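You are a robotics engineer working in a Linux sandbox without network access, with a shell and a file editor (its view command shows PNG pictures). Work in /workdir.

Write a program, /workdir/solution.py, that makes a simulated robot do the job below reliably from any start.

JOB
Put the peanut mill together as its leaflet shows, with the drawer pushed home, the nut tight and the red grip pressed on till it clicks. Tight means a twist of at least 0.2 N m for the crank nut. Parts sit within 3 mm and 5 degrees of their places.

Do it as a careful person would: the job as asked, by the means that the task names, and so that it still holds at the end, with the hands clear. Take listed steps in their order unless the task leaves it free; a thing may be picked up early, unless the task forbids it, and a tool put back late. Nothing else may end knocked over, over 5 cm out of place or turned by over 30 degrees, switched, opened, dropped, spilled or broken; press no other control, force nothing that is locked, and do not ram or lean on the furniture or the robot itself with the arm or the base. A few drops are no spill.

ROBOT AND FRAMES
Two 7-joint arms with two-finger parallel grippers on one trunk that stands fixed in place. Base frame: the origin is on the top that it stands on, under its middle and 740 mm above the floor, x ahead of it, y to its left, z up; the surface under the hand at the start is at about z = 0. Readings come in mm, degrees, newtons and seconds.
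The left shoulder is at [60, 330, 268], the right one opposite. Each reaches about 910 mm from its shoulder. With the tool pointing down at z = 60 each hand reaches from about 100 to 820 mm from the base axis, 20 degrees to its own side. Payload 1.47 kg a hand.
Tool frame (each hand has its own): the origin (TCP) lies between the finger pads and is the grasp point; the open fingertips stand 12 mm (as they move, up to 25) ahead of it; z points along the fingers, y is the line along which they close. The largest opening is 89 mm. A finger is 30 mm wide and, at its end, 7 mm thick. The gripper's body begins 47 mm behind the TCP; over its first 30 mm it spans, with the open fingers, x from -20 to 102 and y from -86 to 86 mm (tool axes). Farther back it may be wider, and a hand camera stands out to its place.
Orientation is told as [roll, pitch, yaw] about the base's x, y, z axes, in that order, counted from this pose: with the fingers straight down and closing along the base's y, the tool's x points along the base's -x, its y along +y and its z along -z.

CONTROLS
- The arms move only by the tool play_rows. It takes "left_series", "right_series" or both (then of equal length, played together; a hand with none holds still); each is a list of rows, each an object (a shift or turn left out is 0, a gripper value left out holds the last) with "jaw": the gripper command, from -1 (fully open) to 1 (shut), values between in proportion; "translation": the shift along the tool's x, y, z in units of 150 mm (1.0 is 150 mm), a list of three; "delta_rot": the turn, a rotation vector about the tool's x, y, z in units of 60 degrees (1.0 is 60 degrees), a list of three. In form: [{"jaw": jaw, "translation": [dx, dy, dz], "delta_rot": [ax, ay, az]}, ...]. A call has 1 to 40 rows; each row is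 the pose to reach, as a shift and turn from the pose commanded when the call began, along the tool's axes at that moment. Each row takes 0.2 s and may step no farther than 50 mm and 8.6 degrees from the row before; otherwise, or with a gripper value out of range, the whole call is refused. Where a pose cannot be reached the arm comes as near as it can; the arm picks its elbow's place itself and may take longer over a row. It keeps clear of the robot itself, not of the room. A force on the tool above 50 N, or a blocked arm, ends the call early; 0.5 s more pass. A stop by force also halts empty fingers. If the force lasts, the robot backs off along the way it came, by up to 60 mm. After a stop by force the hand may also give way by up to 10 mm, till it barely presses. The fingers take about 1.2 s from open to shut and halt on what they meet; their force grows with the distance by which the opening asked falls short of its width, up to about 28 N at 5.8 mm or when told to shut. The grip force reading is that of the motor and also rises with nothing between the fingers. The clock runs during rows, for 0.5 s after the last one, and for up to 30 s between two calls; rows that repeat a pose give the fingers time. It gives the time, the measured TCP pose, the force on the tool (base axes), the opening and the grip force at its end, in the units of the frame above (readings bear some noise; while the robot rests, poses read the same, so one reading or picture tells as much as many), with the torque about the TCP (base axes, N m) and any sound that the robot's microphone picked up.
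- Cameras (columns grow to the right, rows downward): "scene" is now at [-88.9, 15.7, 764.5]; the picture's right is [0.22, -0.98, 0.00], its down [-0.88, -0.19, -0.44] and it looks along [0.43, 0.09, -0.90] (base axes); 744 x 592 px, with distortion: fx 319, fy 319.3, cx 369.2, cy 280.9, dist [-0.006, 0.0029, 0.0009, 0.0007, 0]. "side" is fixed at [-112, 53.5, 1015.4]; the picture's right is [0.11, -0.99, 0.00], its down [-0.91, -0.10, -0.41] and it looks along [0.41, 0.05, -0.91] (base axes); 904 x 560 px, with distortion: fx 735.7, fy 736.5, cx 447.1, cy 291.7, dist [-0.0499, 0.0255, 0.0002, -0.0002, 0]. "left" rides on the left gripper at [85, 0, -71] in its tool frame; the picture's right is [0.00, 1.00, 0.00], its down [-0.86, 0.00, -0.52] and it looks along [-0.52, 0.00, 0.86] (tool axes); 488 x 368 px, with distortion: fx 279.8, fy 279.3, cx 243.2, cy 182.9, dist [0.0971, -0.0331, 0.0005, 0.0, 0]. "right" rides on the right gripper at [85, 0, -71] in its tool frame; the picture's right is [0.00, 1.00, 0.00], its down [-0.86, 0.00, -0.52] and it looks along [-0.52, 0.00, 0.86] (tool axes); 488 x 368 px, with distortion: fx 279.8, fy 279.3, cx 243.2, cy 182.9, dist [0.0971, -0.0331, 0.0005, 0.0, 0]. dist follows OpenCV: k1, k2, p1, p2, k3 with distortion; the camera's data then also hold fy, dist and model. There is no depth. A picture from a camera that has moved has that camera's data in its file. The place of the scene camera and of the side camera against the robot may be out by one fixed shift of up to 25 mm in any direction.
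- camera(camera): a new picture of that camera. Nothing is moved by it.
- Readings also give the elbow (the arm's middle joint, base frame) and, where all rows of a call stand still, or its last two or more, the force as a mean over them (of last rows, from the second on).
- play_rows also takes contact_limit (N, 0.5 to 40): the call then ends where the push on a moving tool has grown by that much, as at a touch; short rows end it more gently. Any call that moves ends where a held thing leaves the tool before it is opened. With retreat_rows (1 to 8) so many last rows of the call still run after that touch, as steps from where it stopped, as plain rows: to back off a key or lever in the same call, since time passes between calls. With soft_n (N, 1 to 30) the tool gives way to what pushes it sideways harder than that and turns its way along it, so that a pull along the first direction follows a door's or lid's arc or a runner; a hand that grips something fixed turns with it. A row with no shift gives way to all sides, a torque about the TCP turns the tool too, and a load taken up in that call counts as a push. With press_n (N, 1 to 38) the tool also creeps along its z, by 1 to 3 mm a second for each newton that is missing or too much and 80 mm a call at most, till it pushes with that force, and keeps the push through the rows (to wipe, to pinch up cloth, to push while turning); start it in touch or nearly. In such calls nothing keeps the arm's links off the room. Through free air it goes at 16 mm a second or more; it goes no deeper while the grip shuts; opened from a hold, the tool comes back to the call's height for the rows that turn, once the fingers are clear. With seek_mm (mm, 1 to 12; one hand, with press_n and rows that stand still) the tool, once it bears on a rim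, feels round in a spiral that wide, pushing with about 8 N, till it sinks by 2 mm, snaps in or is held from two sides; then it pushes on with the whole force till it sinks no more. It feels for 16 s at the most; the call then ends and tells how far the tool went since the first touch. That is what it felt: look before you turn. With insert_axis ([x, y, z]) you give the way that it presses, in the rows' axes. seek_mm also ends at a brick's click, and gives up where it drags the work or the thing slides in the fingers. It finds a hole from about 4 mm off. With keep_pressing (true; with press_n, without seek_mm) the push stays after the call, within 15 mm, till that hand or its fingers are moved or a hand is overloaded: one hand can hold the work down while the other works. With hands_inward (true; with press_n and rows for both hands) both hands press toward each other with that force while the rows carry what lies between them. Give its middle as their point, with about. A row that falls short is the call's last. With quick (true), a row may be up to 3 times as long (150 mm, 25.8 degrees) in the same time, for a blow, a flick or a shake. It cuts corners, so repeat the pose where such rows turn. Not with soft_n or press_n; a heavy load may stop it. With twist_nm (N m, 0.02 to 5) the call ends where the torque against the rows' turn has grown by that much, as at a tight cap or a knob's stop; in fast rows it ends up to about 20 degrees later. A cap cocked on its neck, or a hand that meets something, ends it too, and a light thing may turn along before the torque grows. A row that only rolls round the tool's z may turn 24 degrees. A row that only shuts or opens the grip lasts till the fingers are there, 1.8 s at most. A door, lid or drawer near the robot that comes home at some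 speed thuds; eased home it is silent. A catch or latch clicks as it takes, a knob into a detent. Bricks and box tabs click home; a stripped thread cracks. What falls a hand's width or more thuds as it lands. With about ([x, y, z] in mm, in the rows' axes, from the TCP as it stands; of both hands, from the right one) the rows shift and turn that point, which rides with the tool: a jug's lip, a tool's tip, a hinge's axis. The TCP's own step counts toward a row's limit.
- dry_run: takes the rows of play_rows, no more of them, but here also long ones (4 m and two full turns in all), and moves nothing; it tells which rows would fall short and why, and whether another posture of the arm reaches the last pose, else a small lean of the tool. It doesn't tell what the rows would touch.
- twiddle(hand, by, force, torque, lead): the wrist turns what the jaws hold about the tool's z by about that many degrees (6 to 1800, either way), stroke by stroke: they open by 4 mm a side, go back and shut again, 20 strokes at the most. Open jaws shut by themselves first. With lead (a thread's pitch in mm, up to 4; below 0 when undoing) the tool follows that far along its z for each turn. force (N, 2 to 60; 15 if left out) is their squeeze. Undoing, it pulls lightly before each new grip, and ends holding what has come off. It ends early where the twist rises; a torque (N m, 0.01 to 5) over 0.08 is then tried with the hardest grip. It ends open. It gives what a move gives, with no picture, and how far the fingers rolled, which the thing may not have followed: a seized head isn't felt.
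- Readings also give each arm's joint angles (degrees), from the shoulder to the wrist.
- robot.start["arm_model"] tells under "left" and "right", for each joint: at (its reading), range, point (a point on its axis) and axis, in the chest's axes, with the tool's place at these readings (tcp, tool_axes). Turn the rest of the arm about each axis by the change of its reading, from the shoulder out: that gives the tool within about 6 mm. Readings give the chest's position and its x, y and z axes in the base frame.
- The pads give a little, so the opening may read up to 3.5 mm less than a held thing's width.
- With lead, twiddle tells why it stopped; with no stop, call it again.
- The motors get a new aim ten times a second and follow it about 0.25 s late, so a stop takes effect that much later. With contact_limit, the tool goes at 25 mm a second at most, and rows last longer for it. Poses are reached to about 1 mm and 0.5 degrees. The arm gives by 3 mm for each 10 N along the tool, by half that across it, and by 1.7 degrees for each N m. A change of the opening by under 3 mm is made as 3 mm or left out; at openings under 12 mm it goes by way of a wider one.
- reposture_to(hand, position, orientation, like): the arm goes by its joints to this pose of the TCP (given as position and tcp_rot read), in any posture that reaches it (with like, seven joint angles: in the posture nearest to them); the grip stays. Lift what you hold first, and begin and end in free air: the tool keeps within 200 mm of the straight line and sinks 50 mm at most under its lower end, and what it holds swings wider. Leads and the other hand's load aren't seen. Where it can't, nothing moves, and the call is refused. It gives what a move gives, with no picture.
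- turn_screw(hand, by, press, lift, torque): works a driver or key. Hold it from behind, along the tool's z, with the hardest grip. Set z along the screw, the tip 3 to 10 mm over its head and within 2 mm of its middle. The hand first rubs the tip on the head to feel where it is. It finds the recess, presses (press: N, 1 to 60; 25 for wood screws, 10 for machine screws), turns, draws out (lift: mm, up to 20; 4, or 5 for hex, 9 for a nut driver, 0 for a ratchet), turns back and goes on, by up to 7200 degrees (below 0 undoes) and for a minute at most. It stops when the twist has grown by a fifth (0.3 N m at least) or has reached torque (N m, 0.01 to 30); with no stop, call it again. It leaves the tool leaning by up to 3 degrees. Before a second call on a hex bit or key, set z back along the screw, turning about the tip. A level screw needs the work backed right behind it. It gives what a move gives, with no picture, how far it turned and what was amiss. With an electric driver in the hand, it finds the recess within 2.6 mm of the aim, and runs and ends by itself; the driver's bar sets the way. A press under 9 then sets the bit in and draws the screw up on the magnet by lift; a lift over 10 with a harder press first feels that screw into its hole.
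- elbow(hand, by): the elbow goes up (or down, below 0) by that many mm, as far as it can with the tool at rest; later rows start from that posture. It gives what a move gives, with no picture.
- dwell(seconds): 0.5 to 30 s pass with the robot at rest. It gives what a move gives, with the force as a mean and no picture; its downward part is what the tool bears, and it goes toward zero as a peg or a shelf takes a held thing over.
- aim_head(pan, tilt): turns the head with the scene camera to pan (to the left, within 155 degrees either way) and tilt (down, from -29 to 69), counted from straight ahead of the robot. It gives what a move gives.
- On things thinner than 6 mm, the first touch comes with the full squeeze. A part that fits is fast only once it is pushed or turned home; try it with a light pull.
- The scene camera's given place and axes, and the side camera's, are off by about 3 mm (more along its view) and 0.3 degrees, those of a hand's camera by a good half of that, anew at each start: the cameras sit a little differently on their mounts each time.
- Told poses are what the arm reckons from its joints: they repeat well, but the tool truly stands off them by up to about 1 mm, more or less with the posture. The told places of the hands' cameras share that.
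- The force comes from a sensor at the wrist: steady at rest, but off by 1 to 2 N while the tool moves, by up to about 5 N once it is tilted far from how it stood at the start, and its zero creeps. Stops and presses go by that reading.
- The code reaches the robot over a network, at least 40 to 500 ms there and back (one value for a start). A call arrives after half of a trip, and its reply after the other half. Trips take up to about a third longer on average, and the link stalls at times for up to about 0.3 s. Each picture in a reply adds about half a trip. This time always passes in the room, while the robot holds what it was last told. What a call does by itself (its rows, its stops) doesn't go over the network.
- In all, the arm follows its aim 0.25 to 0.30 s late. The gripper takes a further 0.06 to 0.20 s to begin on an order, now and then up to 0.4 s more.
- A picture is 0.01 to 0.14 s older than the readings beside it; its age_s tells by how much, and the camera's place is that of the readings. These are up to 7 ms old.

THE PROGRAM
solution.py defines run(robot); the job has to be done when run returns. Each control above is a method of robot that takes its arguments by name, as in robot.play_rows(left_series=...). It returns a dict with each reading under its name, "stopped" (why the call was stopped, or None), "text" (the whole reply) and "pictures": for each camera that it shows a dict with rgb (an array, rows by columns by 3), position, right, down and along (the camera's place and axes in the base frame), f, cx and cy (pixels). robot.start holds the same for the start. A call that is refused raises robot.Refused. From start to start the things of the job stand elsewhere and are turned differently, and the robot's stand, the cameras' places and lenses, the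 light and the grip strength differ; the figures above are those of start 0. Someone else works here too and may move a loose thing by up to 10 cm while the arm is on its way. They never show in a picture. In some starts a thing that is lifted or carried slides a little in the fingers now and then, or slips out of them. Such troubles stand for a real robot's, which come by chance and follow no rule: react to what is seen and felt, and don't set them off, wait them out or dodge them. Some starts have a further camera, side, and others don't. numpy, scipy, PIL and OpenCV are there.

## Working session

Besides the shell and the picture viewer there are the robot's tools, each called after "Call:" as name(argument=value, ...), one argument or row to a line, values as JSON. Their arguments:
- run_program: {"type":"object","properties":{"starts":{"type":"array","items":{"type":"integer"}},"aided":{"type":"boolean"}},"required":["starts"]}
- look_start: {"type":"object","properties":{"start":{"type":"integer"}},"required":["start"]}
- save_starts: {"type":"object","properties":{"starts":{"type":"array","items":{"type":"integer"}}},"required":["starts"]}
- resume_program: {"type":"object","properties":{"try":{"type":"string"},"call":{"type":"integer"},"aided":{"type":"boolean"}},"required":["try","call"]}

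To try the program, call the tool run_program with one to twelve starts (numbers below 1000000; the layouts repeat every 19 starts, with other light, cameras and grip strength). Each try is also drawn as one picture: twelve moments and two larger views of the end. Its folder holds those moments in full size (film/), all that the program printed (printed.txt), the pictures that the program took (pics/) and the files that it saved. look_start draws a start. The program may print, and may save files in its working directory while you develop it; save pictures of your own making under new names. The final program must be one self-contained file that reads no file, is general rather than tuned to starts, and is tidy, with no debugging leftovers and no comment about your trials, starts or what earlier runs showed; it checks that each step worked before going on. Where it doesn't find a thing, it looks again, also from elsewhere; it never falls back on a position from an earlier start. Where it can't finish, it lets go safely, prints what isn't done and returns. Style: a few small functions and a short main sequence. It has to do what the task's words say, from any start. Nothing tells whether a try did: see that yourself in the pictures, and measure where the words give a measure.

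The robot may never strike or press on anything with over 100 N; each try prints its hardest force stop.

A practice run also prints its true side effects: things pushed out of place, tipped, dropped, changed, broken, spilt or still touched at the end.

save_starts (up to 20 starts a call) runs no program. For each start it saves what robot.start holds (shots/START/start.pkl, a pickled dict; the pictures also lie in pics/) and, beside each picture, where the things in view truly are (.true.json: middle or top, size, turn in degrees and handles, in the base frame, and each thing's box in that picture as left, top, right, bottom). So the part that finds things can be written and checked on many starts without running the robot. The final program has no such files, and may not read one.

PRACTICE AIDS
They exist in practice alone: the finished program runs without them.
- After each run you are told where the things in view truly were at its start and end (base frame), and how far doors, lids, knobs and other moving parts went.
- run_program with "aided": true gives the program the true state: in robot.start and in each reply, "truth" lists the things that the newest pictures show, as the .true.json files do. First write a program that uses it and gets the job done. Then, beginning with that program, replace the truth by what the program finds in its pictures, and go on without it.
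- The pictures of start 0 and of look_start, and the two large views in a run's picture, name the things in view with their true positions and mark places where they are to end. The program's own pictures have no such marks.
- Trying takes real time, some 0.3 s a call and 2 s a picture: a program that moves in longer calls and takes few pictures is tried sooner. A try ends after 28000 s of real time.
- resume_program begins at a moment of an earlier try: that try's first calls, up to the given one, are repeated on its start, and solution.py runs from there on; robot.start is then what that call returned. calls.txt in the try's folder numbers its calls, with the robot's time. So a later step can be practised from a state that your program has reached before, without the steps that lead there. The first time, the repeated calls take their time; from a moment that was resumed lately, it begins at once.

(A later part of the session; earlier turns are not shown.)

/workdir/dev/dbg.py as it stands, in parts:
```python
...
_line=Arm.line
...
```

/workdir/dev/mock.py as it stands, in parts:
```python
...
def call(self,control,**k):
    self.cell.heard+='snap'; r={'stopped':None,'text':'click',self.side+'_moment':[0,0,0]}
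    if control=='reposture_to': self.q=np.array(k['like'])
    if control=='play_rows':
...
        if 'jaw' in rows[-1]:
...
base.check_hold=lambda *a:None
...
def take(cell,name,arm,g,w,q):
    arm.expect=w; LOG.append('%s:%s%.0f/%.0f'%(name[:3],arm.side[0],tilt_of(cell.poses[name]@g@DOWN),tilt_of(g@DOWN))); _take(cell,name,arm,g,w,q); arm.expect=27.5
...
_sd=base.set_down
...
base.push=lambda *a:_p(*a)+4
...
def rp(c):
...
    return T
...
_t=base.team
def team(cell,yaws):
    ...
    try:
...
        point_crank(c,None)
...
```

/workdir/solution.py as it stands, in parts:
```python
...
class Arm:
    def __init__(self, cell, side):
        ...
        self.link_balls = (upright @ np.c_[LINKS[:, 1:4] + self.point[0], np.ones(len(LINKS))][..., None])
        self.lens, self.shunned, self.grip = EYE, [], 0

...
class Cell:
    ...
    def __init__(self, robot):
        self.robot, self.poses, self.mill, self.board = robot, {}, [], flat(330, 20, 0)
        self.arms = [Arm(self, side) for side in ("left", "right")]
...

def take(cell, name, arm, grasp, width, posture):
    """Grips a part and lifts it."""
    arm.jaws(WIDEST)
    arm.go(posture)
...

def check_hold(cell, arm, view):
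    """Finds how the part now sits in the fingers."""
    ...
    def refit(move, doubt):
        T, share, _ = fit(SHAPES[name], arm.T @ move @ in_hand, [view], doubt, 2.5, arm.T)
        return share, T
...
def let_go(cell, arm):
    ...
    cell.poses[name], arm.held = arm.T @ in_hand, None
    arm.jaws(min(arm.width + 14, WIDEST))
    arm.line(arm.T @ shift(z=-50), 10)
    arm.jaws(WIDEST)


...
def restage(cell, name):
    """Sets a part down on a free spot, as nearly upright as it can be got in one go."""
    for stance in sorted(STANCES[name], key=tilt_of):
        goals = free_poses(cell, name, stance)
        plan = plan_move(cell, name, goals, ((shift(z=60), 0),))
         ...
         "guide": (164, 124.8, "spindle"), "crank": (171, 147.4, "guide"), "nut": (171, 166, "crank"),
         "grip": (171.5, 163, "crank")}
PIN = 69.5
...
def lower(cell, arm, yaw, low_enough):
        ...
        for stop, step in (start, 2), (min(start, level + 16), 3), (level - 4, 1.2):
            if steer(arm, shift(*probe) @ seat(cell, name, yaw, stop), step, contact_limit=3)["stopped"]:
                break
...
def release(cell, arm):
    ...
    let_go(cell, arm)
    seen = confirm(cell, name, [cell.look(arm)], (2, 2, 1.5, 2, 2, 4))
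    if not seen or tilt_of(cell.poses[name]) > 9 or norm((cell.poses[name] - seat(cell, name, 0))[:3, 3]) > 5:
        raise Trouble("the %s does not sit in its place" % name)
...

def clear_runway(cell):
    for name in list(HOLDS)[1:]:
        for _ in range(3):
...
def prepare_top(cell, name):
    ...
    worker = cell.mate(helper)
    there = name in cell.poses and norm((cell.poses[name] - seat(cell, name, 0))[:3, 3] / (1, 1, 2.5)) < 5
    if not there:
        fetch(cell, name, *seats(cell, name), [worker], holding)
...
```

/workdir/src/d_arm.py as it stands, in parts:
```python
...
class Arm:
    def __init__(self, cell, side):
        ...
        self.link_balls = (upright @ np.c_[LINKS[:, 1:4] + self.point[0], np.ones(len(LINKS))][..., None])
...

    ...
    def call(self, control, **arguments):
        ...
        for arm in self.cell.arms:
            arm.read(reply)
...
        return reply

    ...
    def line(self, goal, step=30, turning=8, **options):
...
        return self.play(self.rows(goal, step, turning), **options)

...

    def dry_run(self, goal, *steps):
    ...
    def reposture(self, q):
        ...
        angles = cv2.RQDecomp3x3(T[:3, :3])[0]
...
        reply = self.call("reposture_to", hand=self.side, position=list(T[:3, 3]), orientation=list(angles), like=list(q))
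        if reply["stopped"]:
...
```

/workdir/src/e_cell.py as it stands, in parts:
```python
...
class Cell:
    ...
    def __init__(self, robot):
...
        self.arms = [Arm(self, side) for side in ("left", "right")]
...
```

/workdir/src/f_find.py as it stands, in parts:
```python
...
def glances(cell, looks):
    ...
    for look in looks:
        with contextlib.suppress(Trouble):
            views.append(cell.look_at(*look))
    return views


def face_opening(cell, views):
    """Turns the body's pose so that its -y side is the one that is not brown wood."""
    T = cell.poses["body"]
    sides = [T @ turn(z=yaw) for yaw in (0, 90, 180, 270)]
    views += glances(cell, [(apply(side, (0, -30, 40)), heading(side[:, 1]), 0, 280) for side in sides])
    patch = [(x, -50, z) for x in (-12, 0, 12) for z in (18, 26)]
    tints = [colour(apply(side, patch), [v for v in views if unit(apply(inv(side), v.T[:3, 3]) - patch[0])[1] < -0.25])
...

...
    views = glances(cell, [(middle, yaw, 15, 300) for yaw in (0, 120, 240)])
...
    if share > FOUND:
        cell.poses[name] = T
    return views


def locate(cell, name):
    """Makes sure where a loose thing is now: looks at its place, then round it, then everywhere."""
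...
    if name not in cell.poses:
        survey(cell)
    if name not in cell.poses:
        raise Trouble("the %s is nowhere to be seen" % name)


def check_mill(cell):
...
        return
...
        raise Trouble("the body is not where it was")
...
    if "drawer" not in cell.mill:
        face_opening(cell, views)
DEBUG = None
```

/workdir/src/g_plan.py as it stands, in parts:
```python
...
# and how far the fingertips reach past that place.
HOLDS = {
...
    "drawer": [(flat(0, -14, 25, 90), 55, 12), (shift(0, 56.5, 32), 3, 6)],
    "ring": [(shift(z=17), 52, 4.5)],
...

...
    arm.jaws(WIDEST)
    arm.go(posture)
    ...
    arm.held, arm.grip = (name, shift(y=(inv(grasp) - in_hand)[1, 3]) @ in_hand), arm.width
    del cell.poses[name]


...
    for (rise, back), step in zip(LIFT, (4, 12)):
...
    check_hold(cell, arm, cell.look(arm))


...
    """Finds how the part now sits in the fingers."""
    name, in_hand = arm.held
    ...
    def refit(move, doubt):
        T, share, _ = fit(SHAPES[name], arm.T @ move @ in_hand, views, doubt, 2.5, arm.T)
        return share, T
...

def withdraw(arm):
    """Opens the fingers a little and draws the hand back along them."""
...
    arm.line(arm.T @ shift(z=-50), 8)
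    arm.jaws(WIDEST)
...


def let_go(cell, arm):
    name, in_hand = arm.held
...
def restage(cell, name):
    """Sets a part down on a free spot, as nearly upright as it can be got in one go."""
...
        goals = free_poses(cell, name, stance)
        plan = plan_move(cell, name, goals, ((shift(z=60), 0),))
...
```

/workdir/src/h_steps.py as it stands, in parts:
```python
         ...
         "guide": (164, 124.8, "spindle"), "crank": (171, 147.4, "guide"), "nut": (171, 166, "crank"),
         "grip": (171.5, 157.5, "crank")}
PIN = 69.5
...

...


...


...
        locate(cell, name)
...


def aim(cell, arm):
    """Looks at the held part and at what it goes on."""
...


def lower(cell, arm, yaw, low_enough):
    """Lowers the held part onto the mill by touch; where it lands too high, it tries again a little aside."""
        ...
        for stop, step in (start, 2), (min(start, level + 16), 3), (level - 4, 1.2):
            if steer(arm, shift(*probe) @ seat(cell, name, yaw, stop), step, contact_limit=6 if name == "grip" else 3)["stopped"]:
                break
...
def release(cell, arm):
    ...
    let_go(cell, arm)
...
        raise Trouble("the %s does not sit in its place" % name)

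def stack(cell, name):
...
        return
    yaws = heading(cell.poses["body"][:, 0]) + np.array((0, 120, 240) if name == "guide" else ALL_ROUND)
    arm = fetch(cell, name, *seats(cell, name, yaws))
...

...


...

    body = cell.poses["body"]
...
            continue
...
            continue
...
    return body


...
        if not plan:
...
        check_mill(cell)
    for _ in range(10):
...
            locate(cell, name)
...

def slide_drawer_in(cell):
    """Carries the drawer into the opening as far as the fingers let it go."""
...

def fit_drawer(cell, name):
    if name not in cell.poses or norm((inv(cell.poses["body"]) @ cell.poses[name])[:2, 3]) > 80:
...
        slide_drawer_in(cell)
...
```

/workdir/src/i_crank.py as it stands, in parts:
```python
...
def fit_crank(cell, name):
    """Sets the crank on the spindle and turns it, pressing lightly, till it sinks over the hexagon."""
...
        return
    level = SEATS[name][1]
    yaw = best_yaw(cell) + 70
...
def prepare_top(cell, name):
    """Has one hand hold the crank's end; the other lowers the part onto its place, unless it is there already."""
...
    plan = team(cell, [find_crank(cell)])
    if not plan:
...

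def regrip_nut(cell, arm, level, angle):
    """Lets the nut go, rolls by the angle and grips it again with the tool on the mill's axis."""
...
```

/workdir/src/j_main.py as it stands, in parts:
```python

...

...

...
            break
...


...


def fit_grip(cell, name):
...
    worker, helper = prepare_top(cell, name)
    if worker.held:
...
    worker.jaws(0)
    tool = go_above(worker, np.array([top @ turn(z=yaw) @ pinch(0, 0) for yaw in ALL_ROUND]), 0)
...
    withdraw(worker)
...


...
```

View /workdir/shots/4/pics/000_scene.png

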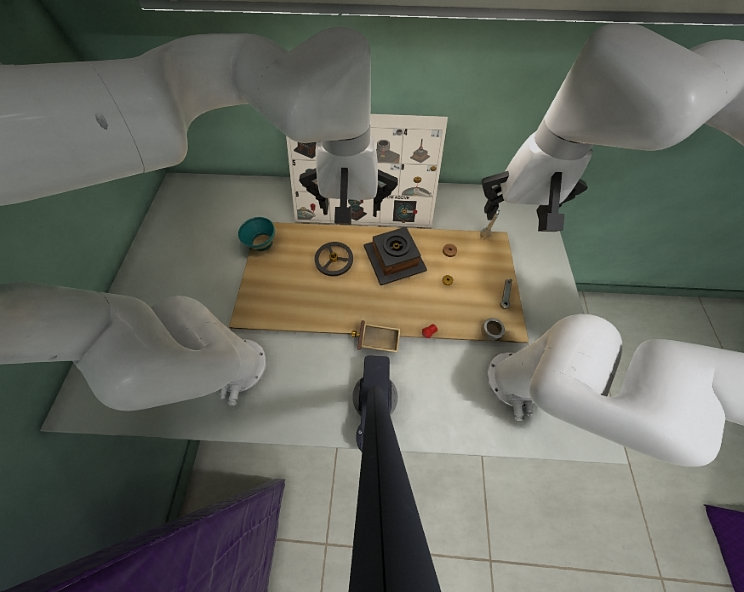

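```bash
cd /workdir; python - <<'E'
def sub(p,*pairs):
    s=open(p).read()
    for a,b in pairs:
        assert s.count(a)==1,(p,a,s.count(a))
        s=s.replace(a,b)
    open(p,'w').write(s)
def between(p,a,b,new):
    s=open(p).read(); i=s.index(a); j=s.index(b,i) if b else len(s); open(p,'w').write(s[:i]+new+s[j:])

sub('src/d_arm.py',
('self.lens, self.shunned, self.grip = EYE, [], 0','self.lens, self.shunned, self.trail, self.grip = EYE, [], [], 0'),
('''            arm.read(reply)
        return reply''','''            arm.read(reply)
        self.cell.heard += str(reply.get("heard", ""))
        return reply'''),
('''        return self.play(self.rows(goal, step, turning), **options)
''','''        self.trail.append(self.T[:3, 3])
        return self.play(self.rows(goal, step, turning), **options)

    def retrace(self):
        """Goes back the way that the tool has come since it last travelled."""
        trail, self.trail = self.trail, []
        for place in trail[::-1]:
            here = self.T[:3, 3]
            if norm(place - here) > 8 and norm(place - trail[0]) < norm(here - trail[0]):
                self.play(self.rows(shift(*place - here) @ self.T, 5), contact_limit=12)
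'''),
('''        reply = self.call("reposture_to"''','''        self.trail = []
        reply = self.call("reposture_to"'''))
sub('src/e_cell.py',
('self.robot, self.poses, self.mill, self.board = robot, {}, [], flat(330, 20, 0)','self.robot, self.board, self.heard = robot, flat(330, 20, 0), ""\n        self.poses, self.mill = {}, []'))

between('src/f_find.py','def locate(cell, name):','DEBUG = None','''def look_round(cell, name):
    """Searches for a thing round the place where it was last seen."""
    last = cell.poses.pop(name)
    middle = apply(last, SHAPES[name].middle)
    views = glances(cell, [(middle, yaw, 15, 300) for yaw in (0, 120, 240)])
    starts = [shift(z=rise) @ about(middle, lean) @ last for lean in LEANS for rise in (0, 8)]
    T, share = max((match(cell, name, T, views, (5, 5, 5, 8, 8, 5), 4) for T in starts), key=lambda f: f[1])
    if share < 0.36:
        T, share = max((T, 0.9 * share), search(cell, name, views, middle), key=lambda f: f[1])
    if share > FOUND:
        cell.poses[name] = T
    return views


def locate(cell, name):
    """Makes sure where a loose thing is now: looks at its place, then round it, then everywhere."""
    if name in cell.poses and not confirm(cell, name, glances(cell, [(apply(cell.poses[name], SHAPES[name].middle), None, 18, 260)])):
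        look_round(cell, name)
    if name not in cell.poses:
        survey(cell)
    if name not in cell.poses:
        raise Trouble("the %s is nowhere to be seen" % name)


def check_mill(cell):
    """Looks whether the mill still stands where it did, and follows it if not."""
    last = cell.poses["body"]
    if confirm(cell, "body", glances(cell, [(apply(last, (0, 0, 50)), None, 18, 300)]), (3, 3, 0.3, 0.1, 0.1, 2)):
        return
    views = look_round(cell, "body")
    if "body" not in cell.poses:
        cell.poses["body"] = last
        raise Trouble("the body is not where it was")
    yaw = heading(last[:, 0])
    cell.poses["body"] = flat(*cell.poses["body"][:2, 3], BOARD_TOP, yaw + wrap(heading(cell.poses["body"][:, 0]) - yaw, 90))
    for name in cell.mill[1:]:
        cell.poses[name] = cell.poses["body"] @ inv(last) @ cell.poses[name]
    if "drawer" not in cell.mill:
        face_opening(cell, views)
''')

sub('src/g_plan.py',
('HOLDS = {\n','HOLDS = {\n    "body": [(shift(z=71.5), 72, 4)],\n'),
('''def take(cell, name, arm, grasp, width, posture):
    """Grips a part and lifts it."""
''','''def clasp(cell, name, arm, grasp, width, posture):
'''),
('''    del cell.poses[name]
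    for (rise, back), step in zip(LIFT, (4, 12)):
        arm.line(rise @ goal @ shift(z=-back), step)
''','''    del cell.poses[name]


def take(cell, name, arm, *grasp):
    clasp(cell, name, arm, *grasp)
    start = arm.T
    for (rise, back), step in zip(LIFT, (4, 12)):
        arm.line(rise @ start @ shift(z=-back), step)
    arm.trail = []
'''),
('''    arm.jaws(min(arm.width + 14, WIDEST))
    arm.line(arm.T @ shift(z=-50), 10)
    arm.jaws(WIDEST)
''','''    withdraw(arm)
'''),
('def let_go(','''def withdraw(arm):
    """Opens the fingers a little and draws the hand back along them."""
    arm.jaws(arm.width + 14)
    arm.line(arm.T @ shift(z=-50), 8)
    arm.jaws(WIDEST)
    arm.helping, arm.trail = False, []


def let_go('''),
('''    check_hold(cell, arm, cell.look(arm))
    steer(arm, shift(z=12) @ goal, 5, contact_limit=4)
    steer(arm, shift(z=-3) @ goal, 1, contact_limit=3)
    let_go(cell, arm)
''','''    with contextlib.suppress(Trouble):
        check_hold(cell, arm, cell.look(arm))
    if not steer(arm, shift(z=12) @ goal, 5, contact_limit=5)["stopped"]:
        steer(arm, shift(z=-8) @ goal, 1, contact_limit=4)
    let_go(cell, arm)


def stances_for(name):
    """The ways to set a part down, the most upright first; the spindle would topple."""
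    return STANCES[name][1:] if name == "spindle" else sorted(STANCES[name], key=tilt_of)
'''),
('for stance in sorted(STANCES[name], key=tilt_of):\n        goals','for stance in stances_for(name):\n        goals'))

between('src/h_steps.py','def check_mill(cell):','def aim(','')
between('src/h_steps.py','def aim(','def lower(','''def near_seat(cell, name, within):
    return name in cell.poses and norm((cell.poses[name] - seat(cell, name, 0))[:3, 3]) < within


def sits(cell, name):
    return near_seat(cell, name, 5) and tilt_of(cell.poses[name]) < 9


def sits_already(cell, name):
    """Whether an earlier attempt has got the part into its place after all."""
    if near_seat(cell, name, 30):
        locate(cell, name)
    return sits(cell, name)


def aim(cell, arm):
    """Looks at the held part and at what it goes on."""
    views = [cell.look(a) for a in (arm, cell.mate(arm)) if a is arm or a.helping]
    check_hold(cell, arm, *views)
    confirm(cell, SEATS[arm.held[0]][2], views, (1.5, 1.5, 0.5, 0.2, 0.2, 1))


''')
sub('src/g_plan.py',('def check_hold(cell, arm, view):','def check_hold(cell, arm, *views):'),('in_hand, [view], doubt','in_hand, views, doubt'))
sub('src/h_steps.py',
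('"grip": (171.5, 163, "crank")','"grip": (171.5, 157.5, "crank")'),
('step, contact_limit=3)["stopped"]:','step, contact_limit=6 if name == "grip" else 3)["stopped"]:'),
('''    seen = confirm(cell, name, [cell.look(arm)], (2, 2, 1.5, 2, 2, 4))
    if not seen or tilt_of(cell.poses[name]) > 9 or norm((cell.poses[name] - seat(cell, name, 0))[:3, 3]) > 5:''','''    if not (confirm(cell, name, [cell.look(arm)], (2, 2, 1.5, 2, 2, 4)) and sits(cell, name)):'''),
('''def stack(cell, name):
    check_mill(cell)
''','''def stack(cell, name):
    if sits_already(cell, name):
        return
'''),
('''def fit_drawer(cell, name):
    check_mill(cell)
''','''def fit_drawer(cell, name):
'''),
('''        clear_runway(cell)
''','''        make_room(cell)
'''))
between('src/h_steps.py','def clear_runway(','def slide_drawer_in(','''def in_runway(cell, body):
    return [name for name in SEATS if name in cell.poses
            and RUNWAY.gap(apply(inv(body) @ cell.poses[name], SHAPES[name].points)).min() < 0]


def roomy_pose(cell):
    """The body's nearest pose from which the leaflet, or an upright spindle, is out of the drawer's way."""
    def clearance(name, poses, skip):
        points = np.vstack([apply(shift(z=20) @ T, SHAPES[name].hull) for T in poses])
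        return cell.gap(np.c_[points, np.zeros(len(points))][None], skip)[0]

    body = cell.poses["body"]
    others = np.vstack([apply(T, SHAPES[name].hull) for name, T in cell.poses.items() if name != "body"])
    moves = sorted(itertools.product(range(-90, 91, 10), range(-90, 91, 10), range(-96, 97, 8)),
                   key=lambda m: (np.hypot(*m[:2]) / 42) ** 4 + (m[2] / 25) ** 4)
    for move in np.array(moves, float):
        way = [shift(*share * move[:2]) @ body @ turn(z=share * move[2]) for share in (0.3, 0.65, 1)]
        if clearance("drawer", [way[-1] @ shift(0, -116)], cell.poses) < (19 if move.any() else 9):
            continue
        if "spindle" in in_runway(cell, way[-1]) and tilt_of(cell.poses["spindle"]) < 20:
            continue
        if not move.any() or (cell.off_board(apply(way[-1], SHAPES["body"].hull)).max() < 0
                              and all(SHAPES["body"].gap(apply(inv(T), others)).min() > 6 for T in way)):
            return way[-1]
    return body


def make_room(cell):
    """Slides the body a little, and takes parts aside, if the drawer needs their room."""
    goal = roomy_pose(cell)
    if not np.allclose(goal, cell.poses["body"]):
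        plan = plan_move(cell, "body", goal[None], ())
        if not plan:
            raise Trouble("no hand can take the body")
        clasp(cell, "body", *plan)
        steer(plan[0], goal, 3, turning=2, contact_limit=25)
        let_go(cell, plan[0])
        check_mill(cell)
    for _ in range(10):
        for name in in_runway(cell, cell.poses["body"])[:1]:
            locate(cell, name)
            with contextlib.suppress(Again):
                restage(cell, name)


''')

between('src/i_crank.py','def withdraw(arm):','def regrip_nut(','')
sub('src/i_crank.py',
('''hexagon."""
    check_mill(cell)
''','''hexagon."""
    if sits_already(cell, name):
        return
'''),
('''already."""
    check_mill(cell)
''','''already."""
    there = sits_already(cell, name) or near_seat(cell, name, 8) and tilt_of(cell.poses[name]) < 6
'''),
('''    there = name in cell.poses and norm((cell.poses[name] - seat(cell, name, 0))[:3, 3] / (1, 1, 2.5)) < 5
''',''))
open('src/j_main.py','w').write('''

def press_between(cell, worker, helper):
    """Presses harder step by step, the lower hand keeping its height, till it snaps; then eases off."""
    level, zero, steps = helper.T, worker.force[2], np.zeros(2)

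    def move(*series):
        worker.call("play_rows", **{worker.side + "_series": [{"translation": [0, 0, down / 150]} for down, _ in series],
                                    helper.side + "_series": [{"translation": [up / 150, 0, 0]} for _, up in series]})

    for _ in range(45):
        if snapped(cell) or worker.force[2] - zero > 40:
            break
        step = 1.5, np.clip(level[2, 3] - helper.T[2, 3] + 0.3, 0, 1.5)
        move(step, step)
        steps += step
    move(*np.outer(np.linspace(0.1, 1, 10), (-5 - 0.35 * worker.force[2], -1.5 + 0.15 * helper.force[2])))


def snapped(cell):
    return "snap" in cell.heard or "click" in cell.heard


def fit_grip(cell, name):
    """Sets the grip on its pin and presses it home with the shut fingers, the other hand's fingers under the crank."""
    cell.heard = ""
    worker, helper = prepare_top(cell, name)
    if worker.held:
        release(cell, worker)
    top = seat(cell, name, 0) @ shift(z=36)
    worker.jaws(0)
    tool = go_above(worker, np.array([top @ turn(z=yaw) @ pinch(0, 0) for yaw in ALL_ROUND]), 0)
    worker.line(shift(z=5) @ tool, 4, contact_limit=4)
    worker.line(shift(z=-4) @ tool, 1, contact_limit=3)
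    helper.line(shift(z=2) @ helper.T, 0.7, contact_limit=3)
    press_between(cell, worker, helper)
    withdraw(worker)
    helper.line(shift(z=-3) @ helper.T)
    withdraw(helper)
    if not snapped(cell):
        raise Trouble("the grip has not clicked")


def point_crank(cell, _):
    """Leaves the crank pointing as in the leaflet."""
    turn_crank(cell, heading(cell.poses["body"][:, 0]))


# ---------------------------------------------------------------- the job

def find_parts(cell, _):
    survey(cell)
    if "body" not in cell.poses:
        raise Trouble("the body is nowhere to be seen")


STEPS = {"body": find_parts, "drawer": fit_drawer, "ring": stack, "spindle": stack, "hopper": stack, "guide": stack,
         "crank": fit_crank, "nut": fit_nut, "grip": fit_grip}


def recover(cell):
    """Backs both hands out, and sets down what they still hold."""
    for arm in sorted(cell.arms, key=lambda a: a.helping):
        if arm.held and arm.width < arm.grip - 3:
            arm.held = None
        if not arm.held:
            arm.jaws(arm.width + 14)
        arm.retrace()
        arm.helping = False
    for arm in cell.arms:
        for stance in stances_for(arm.held[0]) if arm.held else ():
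            with contextlib.suppress(Trouble):
                if arm.held:
                    set_down(cell, arm, free_poses(cell, arm.held[0], stance))
        if arm.held:
            raise Trouble("the %s can't be set down" % arm.held[0])
        arm.jaws(WIDEST)


def persist(cell, step, name, attempts=6):
    """Does a step, starting it over when something goes wrong; tells whether it got done."""
    for attempt in range(attempts):
        try:
            if attempt:
                recover(cell)
            if cell.mill:
                check_mill(cell)
            step(cell, name)
            return True
        except (Trouble, cell.robot.Refused) as trouble:
            print("%s, attempt %d: %s" % (name, attempt + 1, trouble))
    return False


def run(robot):
    cell = Cell(robot)
    for arm in cell.arms:
        arm.calibrate(robot.start["pictures"][arm.side])
        arm.line(shift(-20, 0, 235 - arm.T[2, 3]) @ arm.T)
        arm.trail = []
    for name, step in STEPS.items():
        if not persist(cell, step, name):
            break
        cell.mill.append(name)
    else:
        persist(cell, point_crank, "crank", 2)
    for finish in functools.partial(recover, cell), *[arm.park for arm in cell.arms]:
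        with contextlib.suppress(Trouble, robot.Refused):
            finish()
    missing = [name for name in STEPS if name not in cell.mill]
    print("Not done: " + ", ".join(missing) if missing else "The mill is put together.")
''')
E
cat > dev/live.py <<'E'


# ---- debugging layer for whole runs
import sys
RESUME=None
ALL=['drawer','ring','spindle','hopper','guide','crank','nut','grip']
CLOCK=[0]
def dump(cell,tag):
    pickle.dump((cell.poses,cell.board,cell.mill,[(a.lens,a.held,a.helping,a.grip) for a in cell.arms]),open('s_%s_%.1f.pkl'%(tag,CLOCK[0]),'wb'))
def wrap_fn(name,before=None,after=None):
    f=globals()[name]
    def g(*a,**k):
        if before: before(*a,**k)
        r=f(*a,**k)
        if after: after(r,*a,**k)
        return r
    globals()[name]=g
_c2=Arm.call
def c2(self,control,**k):
    r=_c2(self,control,**k); CLOCK[0]=r['clock']
    if r.get('heard'): log('HEARD',r['heard'])
    if r['stopped'] and 'as much as was asked' not in r['stopped'] and 'twist' not in r['stopped'] and 'torque' not in r['stopped']: log('STOP',self.side,control,r['stopped'][:150])
    return r
Arm.call=c2
LOGF=[]
_print=print
def log(*a,**k):
    with open('log.txt','a') as f: _print('%.0f'%CLOCK[0],*a,file=f,**k)
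def print(*a,**k):
    log(*a,**k)
    if 'attempt' in str(a[0]) or 'mill is' in str(a[0]) or 'Not done' in str(a[0]): _print('%.0f'%CLOCK[0],*a,**k)
def true_now(cell,names):
    r=cell.robot.camera(camera='scene')
    if 'truth' not in r: return
    TP=truth_poses(r['truth']); B=TP.get('body',cell.poses.get('body',EYE))
    f=lambda T:'(%.0f %.0f %.1f t%.0f y%.0f)'%(*T[:3,3],tilt_of(T),heading(T[:3,0]))
    log(' TRUE body',f(B),*[n+f(inv(B)@TP[n]) for n in names if n in TP])
def step_done(r,cell,step,name,*a):
    log('DONE',name,r,'real %.0f'%(time.time()-T0)); 
    if name=='body': [log('  ',n,pose(T)) for n,T in cell.poses.items()]
    true_now(cell,[n for n in ALL if n in cell.mill[-4:]+[name]]); dump(cell,name)
T0=time.time()
wrap_fn('persist',None,step_done)
wrap_fn('clasp',lambda cell,name,arm,g,w,q:log('clasp',name,arm.side,'tilt %.0f/%.0f'%(tilt_of(cell.poses[name]@g@DOWN),tilt_of(g@DOWN)),pose(cell.poses[name])),lambda r,cell,name,arm,g,w,q:log(' width',arm.width,w))
wrap_fn('set_down',lambda cell,arm,g:log('set_down',arm.held[0]))
wrap_fn('recover',lambda cell:dump(cell,'trouble'))
wrap_fn('look_round',lambda cell,n:log('look_round',n),lambda r,cell,n:log(' ->',pose(cell.poses[n]) if n in cell.poses else None))
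wrap_fn('survey',lambda cell:log('survey'))
wrap_fn('search',None,lambda r,cell,n,*a:log('search',n,'%.2f'%r[1]))
wrap_fn('team',None,lambda r,cell,y:log('team',r and (round(r[0]),r[1].side)))
wrap_fn('find_crank',None,lambda r,cell:log('crank yaw %.1f'%r))
def confirm(cell,name,views,doubt=(4,4,.7,.5,.5,4)):
    T,share=match(cell,name,cell.poses[name],views,doubt); log('  confirm',name,'%.2f'%share,(T-cell.poses[name])[:3,3].round(1))
    if share<.3:
        for v in views: overlay(v,[(SHAPES[name],T)],'%s %.0f'%(name,CLOCK[0]))
    if share>FOUND: cell.poses[name]=T
    return share>FOUND
_steer=steer
def steer(arm,p,step=10,**o):
    r=_steer(arm,p,step,**o)
    if r['stopped']: log('  touch',arm.held[0],'h %.1f'%height(arm),'miss',(arm.T@arm.held[1]-p)[:3,3].round(1),'F',arm.force.round(1))
    return r
_roll=roll
def roll(arm,a,step,**o):
    r=_roll(arm,a,step,**o); log('  roll %.0f'%a,o,'z %.1f'%arm.T[2,3],'F',arm.force.round(1),'M',r[arm.side+'_moment'],'q7 %.0f'%arm.q[6],'STOP' if r['stopped'] else ''); return r
def dline(self,goal,step=30,turning=8,**o):
    r=_line(self,goal,step,turning,**o); e=norm((goal-self.T)[:3,3])
    if not self.held and r['stopped'] or e>3 and not r['stopped']: log('  line',self.side,'miss %.1f'%e,self.force.round(1),'stopped' if r['stopped'] else [v for k,v in r.items() if 'reach' in k])
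    return r
Arm.line=dline
if RESUME:
    def run(robot):
        cell=Cell(robot); cell.poses,cell.board,cell.mill,st=pickle.load(open(RESUME,'rb')); tag=os.path.basename(RESUME).split('_')[1]
        for a,x in zip(cell.arms,st): a.lens,a.held,a.helping,a.grip=x
        if tag=='trouble': recover(cell)
        elif tag not in cell.mill: cell.mill.append(tag)
        for name,step in STEPS.items():
            if name in cell.mill: continue
            if not persist(cell,step,name,ATTEMPTS): return
            cell.mill.append(name)
            if name==UNTIL: return
        persist(cell,point_crank,'crank',2)
        for a in cell.arms: a.park()
        true_now(cell,ALL)
E
cat > dev/live.sh <<'E'
#!/bin/bash
# live.sh [run_dir tag [until] [attempts]]: builds the debugging program, to start over or to resume
cd /workdir; dev/build.sh dev/truth.py dev/dbg.py dev/live.py
if [ -n "$1" ]; then f=$(ls -t runs/$1/s_$2*.pkl | head -1); t=$(echo $f | sed 's/.*_\([0-9.]*\)\.pkl/\1/')
sed -i "s#^RESUME=None#RESUME='/workdir/$f'; UNTIL='$3'; ATTEMPTS=${4:-2}#" solution.py
echo $f call $(awk -v t=$t '$2+0<=t+0.05 && $4!="camera" {n=$1} END{print n}' runs/$1/calls.txt); fi
python -m pyflakes solution.py 2>/dev/null | head; python -c "import ast;ast.parse(open('solution.py').read())"
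E
chmod +x dev/live.sh; cat > dev/l.sh <<'E'
#!/bin/bash
d=${1:-$(ls -dt /workdir/runs/*/ | head -1)}; d=/workdir/runs/$(basename $d); cut -c1-${2:-200} $d/log.txt
E
chmod +x dev/l.sh
python - <<'E'
s=open('/workdir/dev/mock.py').read()
s=s.replace("        for n,f in STEPS.items(): f(c,n); c.mill.append(n)","        for n,f in list(STEPS.items())[1:]: check_mill(c); f(c,n); c.mill.append(n)")
s=s.replace("_take=base.take\ndef take(","_take=base.clasp\ndef take(").replace("base.take=take","base.clasp=take")
s=s.replace("r={'stopped':None,","self.cell.heard+='snap'; r={'stopped':None,")
s=s.replace("_t=base.team","_rp=base.roomy_pose\ndef rp(c):\n    T=_rp(c); m=inv(c.poses['body'])@T\n    if not np.allclose(m,EYE): LOG.append('body+%.0fmm%.0f'%(norm(m[:3,3]),turn_of(m)[2]))\n    return T\nbase.roomy_pose=rp\n_t=base.team")
s=s.replace("rows=k[self.side+'_series']; T0=self.T","rows=k[self.side+'_series'] if len([x for x in k if 'series' in x])==1 else [{}]; T0=self.T")
open('/workdir/dev/mock.py','w').write(s)
E
cd dev; export OMP_NUM_THREADS=1; (python mock.py 4 6 > /tmp/m1.txt 2>&1 &); python mock.py 17 2; sleep 8; cat /tmp/m1.txt
```

```text
17 body+30mm16 bod:l0/0 dra:r0/0 rin:l15/15 spi:l0/0 hop:l0/0 gui:l0/0 team300r cra:l0/0 team-60r nut:l0/0 [room10] team-60r gri:l7/75 27
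2 dra:r0/0 rin:l30/30 >(310,120) rin:l0/0 spi:l0/0 hop:l0/0 gui:l0/0 team300r cra:l0/0 team-60r nut:l0/0 team-60r gri:l7/75 30
4 body+40mm16 bod:l0/0 FAIL no hand can take the drawer in ['fit_drawer', 'slide_drawer_in', 'fetch', 'restage'] 3
6 body+14mm0 bod:l0/0 dra:r0/0 rin:l0/0 spi:l0/0 hop:l0/0 gui:l0/0 team60l cra:l0/0 team60l nut:r0/0 team60l gri:r8/90 [room-7] 27
```

```bash
cd /workdir; dev/live.sh
```

```text
(no output)
```

Call:
run_program(
  starts=[1],
  aided=true,
)

```text
start 1: the program ran to its end; ended at 985 s after 586 calls; force stops 0; side effects: none; picture: runs/033_start1/film.png
truly, at the start (base frame, mm): peanut mill body middle [332.0, 32.0, 50.0], turned -93.0 degrees; meal drawer middle [245.0, 262.0, 34.0], turned 98.0 degrees; grinding ring middle [214.0, -300.0, 23.0], turned 77.0 degrees; grinding spindle middle [462.0, -186.0, 69.0], turned 100.0 degrees; mill hopper middle [401.0, 317.0, 40.0], turned 12.0 degrees; spindle guide middle [436.0, 181.0, 22.0], turned -93.0 degrees; mill crank middle [440.0, -277.0, 24.0], turned -23.0 degrees; crank nut middle [328.0, -118.0, 19.0], turned -141.0 degrees; crank grip middle [228.0, 24.0, 25.0], turned -55.0 degrees; peanut mill leaflet middle [646.0, 62.0, 133.0], turned -90.0 degrees; peanut mill board middle [342.0, 31.0, 12.0], turned -93.0 degrees; roast peanut dish middle [452.0, -259.0, 649.0], turned -90.0 degrees; lid finial middle [440.0, 67.0, 647.0], turned -90.0 degrees; new year tray board middle [560.0, -103.0, 626.0], turned -90.0 degrees; green pea dish middle [452.0, -353.0, 649.0], turned -90.0 degrees; new year tray middle [580.0, -85.0, 643.0], turned -90.0 degrees
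truly, at the end (base frame, mm): peanut mill body middle [332.0, 31.0, 50.0], turned -93.0 degrees; meal drawer middle [312.0, 33.0, 46.0], turned -93.0 degrees; grinding ring middle [332.0, 31.0, 89.0], turned -108.0 degrees; grinding spindle middle [332.0, 30.0, 126.0], turned 85.0 degrees; mill hopper middle [333.0, 30.0, 116.0], turned -41.0 degrees; spindle guide middle [332.0, 30.0, 147.0], turned -96.0 degrees; mill crank middle [331.0, -3.0, 170.0], turned -93.0 degrees; crank nut middle [332.0, 29.0, 179.0], turned 141.0 degrees; crank grip middle [329.0, -39.0, 185.0], turned 179.0 degrees
734 nut, attempt 1: the nut is not tight on the crank
966 crank, attempt 1: the crank is not on the spindle
975 crank, attempt 2: the crank is not on the spindle
985 The mill is put together.
```

```bash
cd /workdir; dev/l.sh 033_start1 170; ls runs/033_start1 | tr '\n' ' '
```

```text
3 survey
42 search body 0.53
94 brown [ 0.28  0.28  0.3  -0.  ]
94 search hopper 0.43
94 search guide 0.51
94 search drawer 0.38
94 search ring 0.53
94 search crank 0.48
94 search spindle 0.36
94 search stand 0.39
94 search grip 0.38
94 search nut 0.61
94 DONE body True real 201
94    body [331.33  31.84  12.8 ] tilt 0.1 yaw -93.4
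94    hopper [400.6  317.86  12.22] tilt 0.4 yaw -2.4
94    guide [435.1  180.91  12.3 ] tilt 1.1 yaw 27.0
94    drawer [244.11 262.28  12.36] tilt 0.4 yaw 98.9
94    ring [ 214.13 -300.17   11.01] tilt 0.1 yaw -0.0
94    crank [ 409.71 -264.09   11.69] tilt 0.1 yaw -22.8
94    spindle [ 462.13 -185.13   12.52] tilt 0.1 yaw 0.0
94    stand [ 419.22 -171.98   12.15] tilt 0.1 yaw -0.0
94    grip [238.16   9.62  23.33] tilt 82.1 yaw 125.2
94    nut [ 327.86 -118.24   12.09] tilt 0.1 yaw 0.0
94  TRUE body (332 32 12.0 t0 y-93)
127   confirm body 0.63 [ 0.2  0.1 -0.2]
129   confirm grip 0.38 [ 0.5 -0.  -0.1]
129 clasp grip right tilt 22/60 [238.66   9.58  23.28] tilt 82.1 yaw 125.4
133   confirm grip 0.44 [-0.3 -0.1  0.2]
142  width 27.9 27.8
145   hold grip 0.63 145 [ 0.5  0.  -0.8] [ 0. -0.  0.]
145 set_down grip
150   hold grip 0.62 150 [-0.5 -0.   0.4] [-0.  3. -0.]
156   touch grip h 1.0 miss [ 0.1 -0.1  9.2] F [ 0.2 -0.2  1. ]
173   confirm drawer 0.53 [ 0.7  0.  -0.3]
173 clasp drawer left tilt 15/15 [244.86 262.28  12.04] tilt 0.5 yaw 98.5
181   confirm drawer 0.53 [ 0.7 -0.3 -1.4]
190  width 69.5 55
193   hold drawer 0.4 193 slid 0.41 193 [ 0.2 -0.4 -0.1] [-0.  0. -0.]
202   hold drawer 0.42 202 [ 0.4  0.1 -0.1] [ 1. -0. -0.]
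202   confirm body 0.36 [-0.1 -0.5 -0.6]
205   hold drawer 0.42 205 [-0.  -0.1 -0.1] [-0.  0. -0.]
205   confirm body 0.43 [ 0.1 -0.4 -0.6]
232   line left miss 6.6 [-0.6 -0.3 -0.1] stopped
257   confirm body 0.59 [ 1.4  0.4 -0.3]
257   confirm drawer 0.31 [ 2.8  0.  -0.2]
257 DONE drawer True real 331
257  TRUE body (332 32 12.0 t0 y-93) drawer(0 -20 12.5 t0 y-0)
259   confirm body 0.63 [-2.   1.  -0.2]
266   confirm ring 0.51 [-0.1 -0.1 -0.2]
268 clasp ring right tilt 30/30 [ 213.99 -300.23   10.77] tilt 0.2 yaw 0.0
278   confirm ring 0.49 [ 0.9  1.  -0.8]
287  width 51.6 52
290   hold ring 0.48 290 [-2.2  0.3  1. ] [-0. -2. -1.]
296   hold ring 0.55 296 [ 1.3 -0.7  0.5] [0. 3. 1.]
296   confirm body 0.63 [ 0.5 -1.1  0.2]
299   hold ring 0.55 299 [ 0.1  0.1 -0.4] [0. 1. 1.]
299   confirm body 0.61 [ 0.1 -0.1  0. ]
305   touch ring h 65.6 miss [-0.4  0.5  3.6] F [ 0.1 -0.3 -1. ]
309   confirm ring 0.56 [ 0.9  0.7 -1.1]
309 DONE ring True real 380
309  TRUE body (332 32 12.0 t0 y-93) drawer(0 -20 12.5 t0 y-0) ring(0 -1 66.0 t0 y-15)
312   confirm body 0.58 [0.5 0.8 0. ]
314   confirm spindle 0.33 [-0.1  0.1  0. ]
314 clasp spindle right tilt 0/0 [ 462.05 -185.02   12.56] tilt 0.2 yaw -0.0
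319   confirm spindle 0.41 [-0.4 -0.5 -0.2]
328  width 12.0 12
332   hold spindle 0.35 332 slid 0.39 332 [-0.5 -0.5  0. ] [-0. -0.  0.]
332 STOPPED [ 21.  -5.  -1. 131.  -1.  54. -10.] [ 53.  -3.  -0. 121.  -0.  61.  -4.] [ 37.  -3.  16. 121.   1.  62.  -4.] None
334   hold spindle 0.36 334 slid 0.37 334 [ 0.2  0.4 -0.2] [-0. -0. -0.]
334   confirm body 0.60 [-0.2 -0.3  0. ]
338   hold spindle 0.38 338 slid 0.4 338 [-0.5 -0.3 -0.2] [ 0. -0. -0.]
338   confirm body 0.57 [-0.2 -0.2 -0.1]
346   touch spindle h 57.9 miss [-0.2 -0.1  4.4] F [-0.3  0.  -1.7]
351   confirm spindle 0.38 [ 0.7  0.2 -0.3]
351 DONE spindle True real 421
351  TRUE body (332 32 12.0 t0 y-93) drawer(0 -20 12.5 t0 y-0) ring(0 -1 66.0 t0 y-15) spindle(0 -0 57.5 t0 y-136)
353   confirm body 0.56 [0.2 0.7 0. ]
360   confirm hopper 0.60 [-0.  -0.4 -1.2]
360 clasp hopper left tilt 0/0 [400.56 317.45  11.04] tilt 0.2 yaw -2.4
365   confirm hopper 0.56 [-0.6 -0.  -0.3]
374  width 5.2 3
378   hold hopper 0.58 378 [-0.4  0.5  0.2] [-0. -0.  0.]
381   hold hopper 0.57 381 [-0.4  0.2 -0.1] [-0. -0.  0.]
381   confirm ring 0.54 [ 0.4  1.4 -0.1]
383   hold hopper 0.57 383 [ 0.  -0.3  0.2] [0. 0. 0.]
383   confirm ring 0.55 [ 0.1  0.2 -0.1]
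395   touch hopper h 74.8 miss [-0.3 -0.7  2.8] F [0.3 0.2 0.6]
400   confirm hopper 0.58 [0.3 0.2 0.1]
400 DONE hopper True real 469
400  TRUE body (332 32 12.0 t0 y-93) drawer(0 -20 12.5 t0 y-0) ring(0 -1 66.0 t0 y-15) spindle(0 -0 57.5 t0 y-136) hopper(0 -0 76.0 t0 y45)
403   confirm body 0.51 [-0.4 -0.3 -0. ]
405   confirm guide 0.60 [ 0.7 -0.1 -0.2]
405 clasp guide left tilt 1/0 [435.85 180.82  12.06] tilt 1.0 yaw 26.6
409   confirm guide 0.56 [-0.8 -0.4 -0.6]
417  width 23.1 23
420   hold guide 0.59 420 [-0.1 -0.6 -0.2] [ 0. -0.  0.]
425   hold guide 0.57 425 [ 0.2  0.3 -0.1] [-0.  0.  0.]
425   confirm spindle 0.37 [ 0.3 -0.1 -0. ]
427   hold guide 0.56 427 [ 0.1 -0.2  0.3] [0. 0. 0.]
427   confirm spindle 0.32 [-0.5  0.1 -0. ]
435   touch guide h 124.1 miss [ 0.1 -0.1  3.3] F [0.  0.2 0.5]
440   confirm guide 0.55 [-0.6  0.5 -0. ]
440 DONE guide True real 512
440  TRUE body (332 32 12.0 t0 y-93) drawer(0 -20 12.5 t0 y-0) ring(0 -1 66.0 t0 y-15) spindle(0 -0 57.5 t0 y-136) hopper(0 -0 76.0 t0 y45) guide(0 -0 124.8 t0 y-1)
442   confirm body 0.56 [ 0.6 -0.1 -0. ]
442 team (290, 'right')
450   confirm crank 0.48 [-0.3 -0.7 -0. ]
450 clasp crank right tilt 0/0 [ 409.38 -264.79   11.65] tilt 0.0 yaw -22.7
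453   confirm crank 0.55 [-0.6  0.7 -0.2]
462  width 21.2 22
465   hold crank 0.59 465 [ 0.2 -0.2 -0.4] [-1.  1.  0.]
468   hold crank 0.57 468 [-0.4  0.   0.1] [ 0. -1. -0.]
468   confirm guide 0.53 [0.7 0.3 0.9]
470   hold crank 0.59 470 [-0.2 -0.2 -0.1] [ 0. -0. -0.]
470   confirm guide 0.53 [ 0.2 -0.   0.6]
475   touch crank h 157.1 miss [-0.2  0.5 13.7] F [ 0.1 -0.5  0.2]
482   roll 70 {'press_n': 2} z 190.4 F [-0.3  0.6  2.7] M [0.09, -0.01, 0.02] q7 122 
489   confirm crank 0.36 [ 0.8 -0.8 -0. ]
489 DONE crank True real 591
489  TRUE body (332 32 12.0 t0 y-93) ring(0 -0 66.0 t0 y-15) spindle(2 2 57.5 t1 y-149) hopper(1 0 76.0 t0 y45) guide(1 1 124.8 t0 y-1) crank(-0 -1 147.7 t6 y31)
492   confirm body 0.47 [ 0.3 -0.   0. ]
494 crank yaw -61.9
494 team (-62, 'right')
497   confirm nut 0.55 [-0.   0.2  0. ]
497 clasp nut left tilt 0/0 [ 327.83 -118.04   12.1 ] tilt 0.1 yaw 0.0
512   confirm nut 0.51 [-0.5 -0.5 -0.2]
520  width 27.2 27.4
524   hold nut 0.55 524 [-0.7 -0.   0.6] [-1.  0.  0.]
539   confirm crank 0.43 [ 0.8 -0.1  0.3]
552   hold nut 0.35 552 slid 0.41 552 [ 0.3 -0.6  3.5] [ -0.   1. -18.]
552   confirm crank 0.45 [-0.9  0.7 -0.7]
555   hold nut 0.42 555 [-0.2  0.2 -0.2] [ 0. -1. -0.]
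555   confirm crank 0.44 [ 0.   0.5 -0.5]
561   touch nut h 165.7 miss [-0.1 -0.5  3.7] F [-0.1  0.2  0.7]
562   roll 90 {'press_n': 4} z 210.3 F [0.8 0.1 3.7] M [-0.05, -0.01, 0.04] q7 -118 
568   roll -280 {} z 208.4 F [0.3 0.5 0.1] M [-0.07, 0.04, 0.01] q7 158 
576   roll 320 {'press_n': 12, 'twist_nm': 0.1} z 205.1 F [-0.7  0.2  9.8] M [-0.08, -0.01, 0.01] q7 -159 
582   roll -320 {} z 199.2 F [0.2 0.  0.5] M [0.0, 0.03, 0.0] q7 156 
591   roll 320 {'press_n': 12, 'twist_nm': 0.1} z 204.2 F [-0.6  0.7 12.3] M [-0.01, 0.07, 0.03] q7 -159 
596   roll -320 {} z 196.5 F [ 0.4  0.2 -0.1] M [-0.03, 0.07, 0.0] q7 154 
605   roll 320 {'press_n': 12, 'twist_nm': 0.1} z 203.2 F [-1.3  0.9 10.6] M [-0.1, 0.02, 0.03] q7 -160 
610   roll -320 {} z 196.0 F [0.1 0.6 0.1] M [-0.09, 0.02, 0.0] q7 154 
620   roll 320 {'press_n': 12, 'twist_nm': 0.1} z 203.2 F [-0.8  0.8 10.4] M [-0.09, 0.06, 0.03] q7 -160 
625   roll -320 {} z 195.9 F [0.1 0.3 0.1] M [-0.05, 0.0, 0.0] q7 154 
634   roll 320 {'press_n': 12, 'twist_nm': 0.1} z 202.7 F [-0.3  0.6 10.9] M [-0.15, 0.03, 0.03] q7 -161 
640   roll -320 {} z 195.5 F [0.3 0.3 0.2] M [-0.04, 0.03, 0.01] q7 153 
650   roll 320 {'press_n': 12, 'twist_nm': 0.1} z 200.7 F [-0.3  0.8 10.5] M [-0.16, 0.05, 0.03] q7 -161 
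655   roll -320 {} z 194.1 F [0.4 0.2 0.3] M [-0.03, 0.05, 0.0] q7 153 
663   roll 320 {'press_n': 12, 'twist_nm': 0.1} z 200.7 F [0.5 0.4 0.4] M [-0.01, 0.03, 0.02] q7 -24 STOP
665   roll -25 {} z 200.5 F [0.5 0.5 0.1] M [-0.08, 0.08, 0.01] q7 1 
673   roll 45 {'twist_nm': 0.26} z 202.7 F [0.1 0.1 0.2] M [-0.06, 0.01, 0.01] q7 -43 
676   roll -45 {} z 202.3 F [0.5 0.6 0.3] M [-0.09, 0.08, 0.01] q7 1 
683   roll 45 {'twist_nm': 0.26} z 202.3 F [0.4 0.2 0.3] M [-0.07, 0.04, 0.01] q7 -43 
686   roll -45 {} z 202.0 F [0.7 0.6 0.2] M [-0.09, 0.11, 0.0] q7 1 
693   roll 45 {'twist_nm': 0.26} z 202.0 F [0.3 0.4 0.4] M [-0.03, 0.11, 0.02] q7 -43 
696   roll -45 {} z 202.4 F [0.3 0.2 0.1] M [-0.05, 0.04, 0.0] q7 1 
703   roll 45 {'twist_nm': 0.26} z 202.2 F [0.1 0.3 0.3] M [-0.11, 0.08, 0.01] q7 -43 
706   roll -45 {} z 201.7 F [ 0.4  0.3 -0.1] M [-0.05, 0.06, 0.0] q7 1 
714   roll 45 {'twist_nm': 0.26} z 202.7 F [ 1.4  0.2 -0.2] M [-0.08, -0.1, 0.0] q7 -43 
716   roll -45 {} z 202.5 F [0.6 0.3 0.1] M [-0.05, 0.09, 0.01] q7 1 
724   roll 45 {'twist_nm': 0.26} z 202.3 F [1.9 0.2 0. ] M [-0.1, -0.02, 0.01] q7 -43 
729   confirm nut 0.43 [ 0.2  1.2 -0.8]
734 nut, attempt 1: the nut is not tight on the crank
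745   confirm body 0.53 [-0.   0.3 -0. ]
747   confirm nut 0.50 [-0.4  0.3  0. ]
748 crank yaw 14.5
748 team None
748 team (290, 'right')
753 crank yaw 14.5
765   roll 84 {'twist_nm': 0.1} z 187.0 F [ 1.1 -0.2  0.1] M [-0.1, -0.01, 0.01] q7 -22 
772 crank yaw -70.8
773 crank yaw -70.8
773 team (-71, 'right')
782   confirm crank 0.36 [ 1.   0.7 -0.8]
804   roll -170 {} z 202.8 F [0.6 0.4 0.3] M [-0.07, 0.09, 0.01] q7 154 
809   roll 315 {'press_n': 12, 'twist_nm': 0.1} z 199.4 F [-2.2  0.5  0.4] M [-0.02, 0.19, -0.15] q7 143 STOP
812   roll 149 {} z 201.3 F [ 0.4  0.3 -0.2] M [-0.06, 0.05, 0.01] q7 -5 
817   roll 45 {'twist_nm': 0.26} z 201.9 F [ 0.7  0.5 -0.1] M [-0.04, 0.05, 0.0] q7 -11 STOP
819   roll -7 {} z 201.8 F [ 0.4  0.4 -0.1] M [-0.05, 0.06, 0.01] q7 -4 
824   roll 45 {'twist_nm': 0.26} z 201.6 F [0.6 0.4 0.3] M [-0.05, 0.07, 0.02] q7 -13 STOP
826   roll -9 {} z 201.4 F [0.4 0.4 0.5] M [-0.07, 0.05, 0.01] q7 -5 
837   roll 45 {'twist_nm': 0.26} z 202.7 F [ 3.2  0.5 -0.3] M [-0.04, 0.01, 0.25] q7 -49 
842   confirm nut 0.48 [ 1.2 -4.7 -0.7]
847 DONE nut True real 1387
847  TRUE body (332 32 12.0 t0 y-93) spindle(2 1 57.5 t1 y-161) hopper(1 1 76.0 t0 y52) guide(2 1 124.8 t0 y-5) crank(1 1 146.6 t1 y20) nut(3 1 160.0 t1 y-106)
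852   confirm body 0.51 [ 0.3 -0.5 -0. ]
854 crank yaw -73.0
854 team (-73, 'right')
856   confirm grip 0.54 [-1.7 -0.6 -0.1]
856 clasp grip left tilt 0/0 [455.2  -65.06  12.87] tilt 0.2 yaw 30.0
859   confirm grip 0.54 [ 0.2 -0.7 -0.1]
868  width 27.2 27.8
871   hold grip 0.56 871 [ 0.2 -0.4  0.2] [-0. -1. -0.]
878   confirm crank 0.46 [ 0.8 -0.4 -0.5]
888 STOPPED [ 24.  -7.   2. 126.   0.  61. -11.] [ 51.  -1.  -0. 114.   0.  67.  -9.] [ 36.  -2.  15. 114.   1.  67.  -9.] None
890   hold grip 0.46 890 [-0.4 -1.6  1. ] [2. 1. 0.]
890   confirm crank 0.40 [-0.4  0.4  0. ]
894   hold grip 0.42 894 [-0.5  0.9 -0.2] [-1. -1.  0.]
894   confirm crank 0.42 [ 0.1  0.4 -0.5]
906   confirm grip 0.43 [ 0.  -0.5  1.3]
908 STOPPED [ 36.  -2.  15. 114.   2.  68. -10.] [ 51.  -1.  -0. 114.   0.  67.  -9.] [ 36.  -1.  15. 114.   0.  67.  -9.] None
914   line left miss 2.6 [0.2 0.3 1.2] stopped
915   line right miss 1.6 [ 0.4  0.4 -0.4] stopped
928 HEARD snap
934   line left miss 3.1 [0.2 0.5 0.1] []
943 DONE grip True real 1665
943  TRUE body (332 31 12.0 t0 y-93) hopper(1 1 76.0 t0 y52) guide(1 0 124.8 t0 y-3) crank(-1 0 147.6 t1 y21) nut(1 0 160.0 t1 y-105) grip(65 25 155.0 t1 y-67)
947   confirm body 0.51 [-0.2  0.3 -0. ]
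949 crank yaw -72.3
959   roll 21 {'twist_nm': 0.1} z 200.9 F [1.1 0.7 0.1] M [-0.12, -0.08, 0.01] q7 -46 
966 crank, attempt 1: the crank is not on the spindle
973   confirm body 0.48 [ 0.1  0.1 -0. ]
975 crank, attempt 2: the crank is not on the spindle
975 DONE crank False real 1705
975  TRUE body (332 31 12.0 t0 y-93) guide(1 0 124.8 t0 y-3) crank(-1 1 146.6 t1 y-0) nut(2 0 160.0 t1 y-126) grip(70 1 155.0 t1 y-88)
985 The mill is put together.
calls.txt film film.png log.txt pics printed.txt s_body_93.8.pkl s_crank_489.4.pkl s_crank_975.0.pkl s_drawer_256.7.pkl s_grip_942.8.pkl s_guide_440.1.pkl s_hopper_400.4.pkl s_nut_847.0.pkl s_ring_309.3.pkl s_spindle_351.2.pkl s_trouble_734.0.pkl s_trouble_966.0.pkl s_trouble_975.0.pkl solution.py 
```

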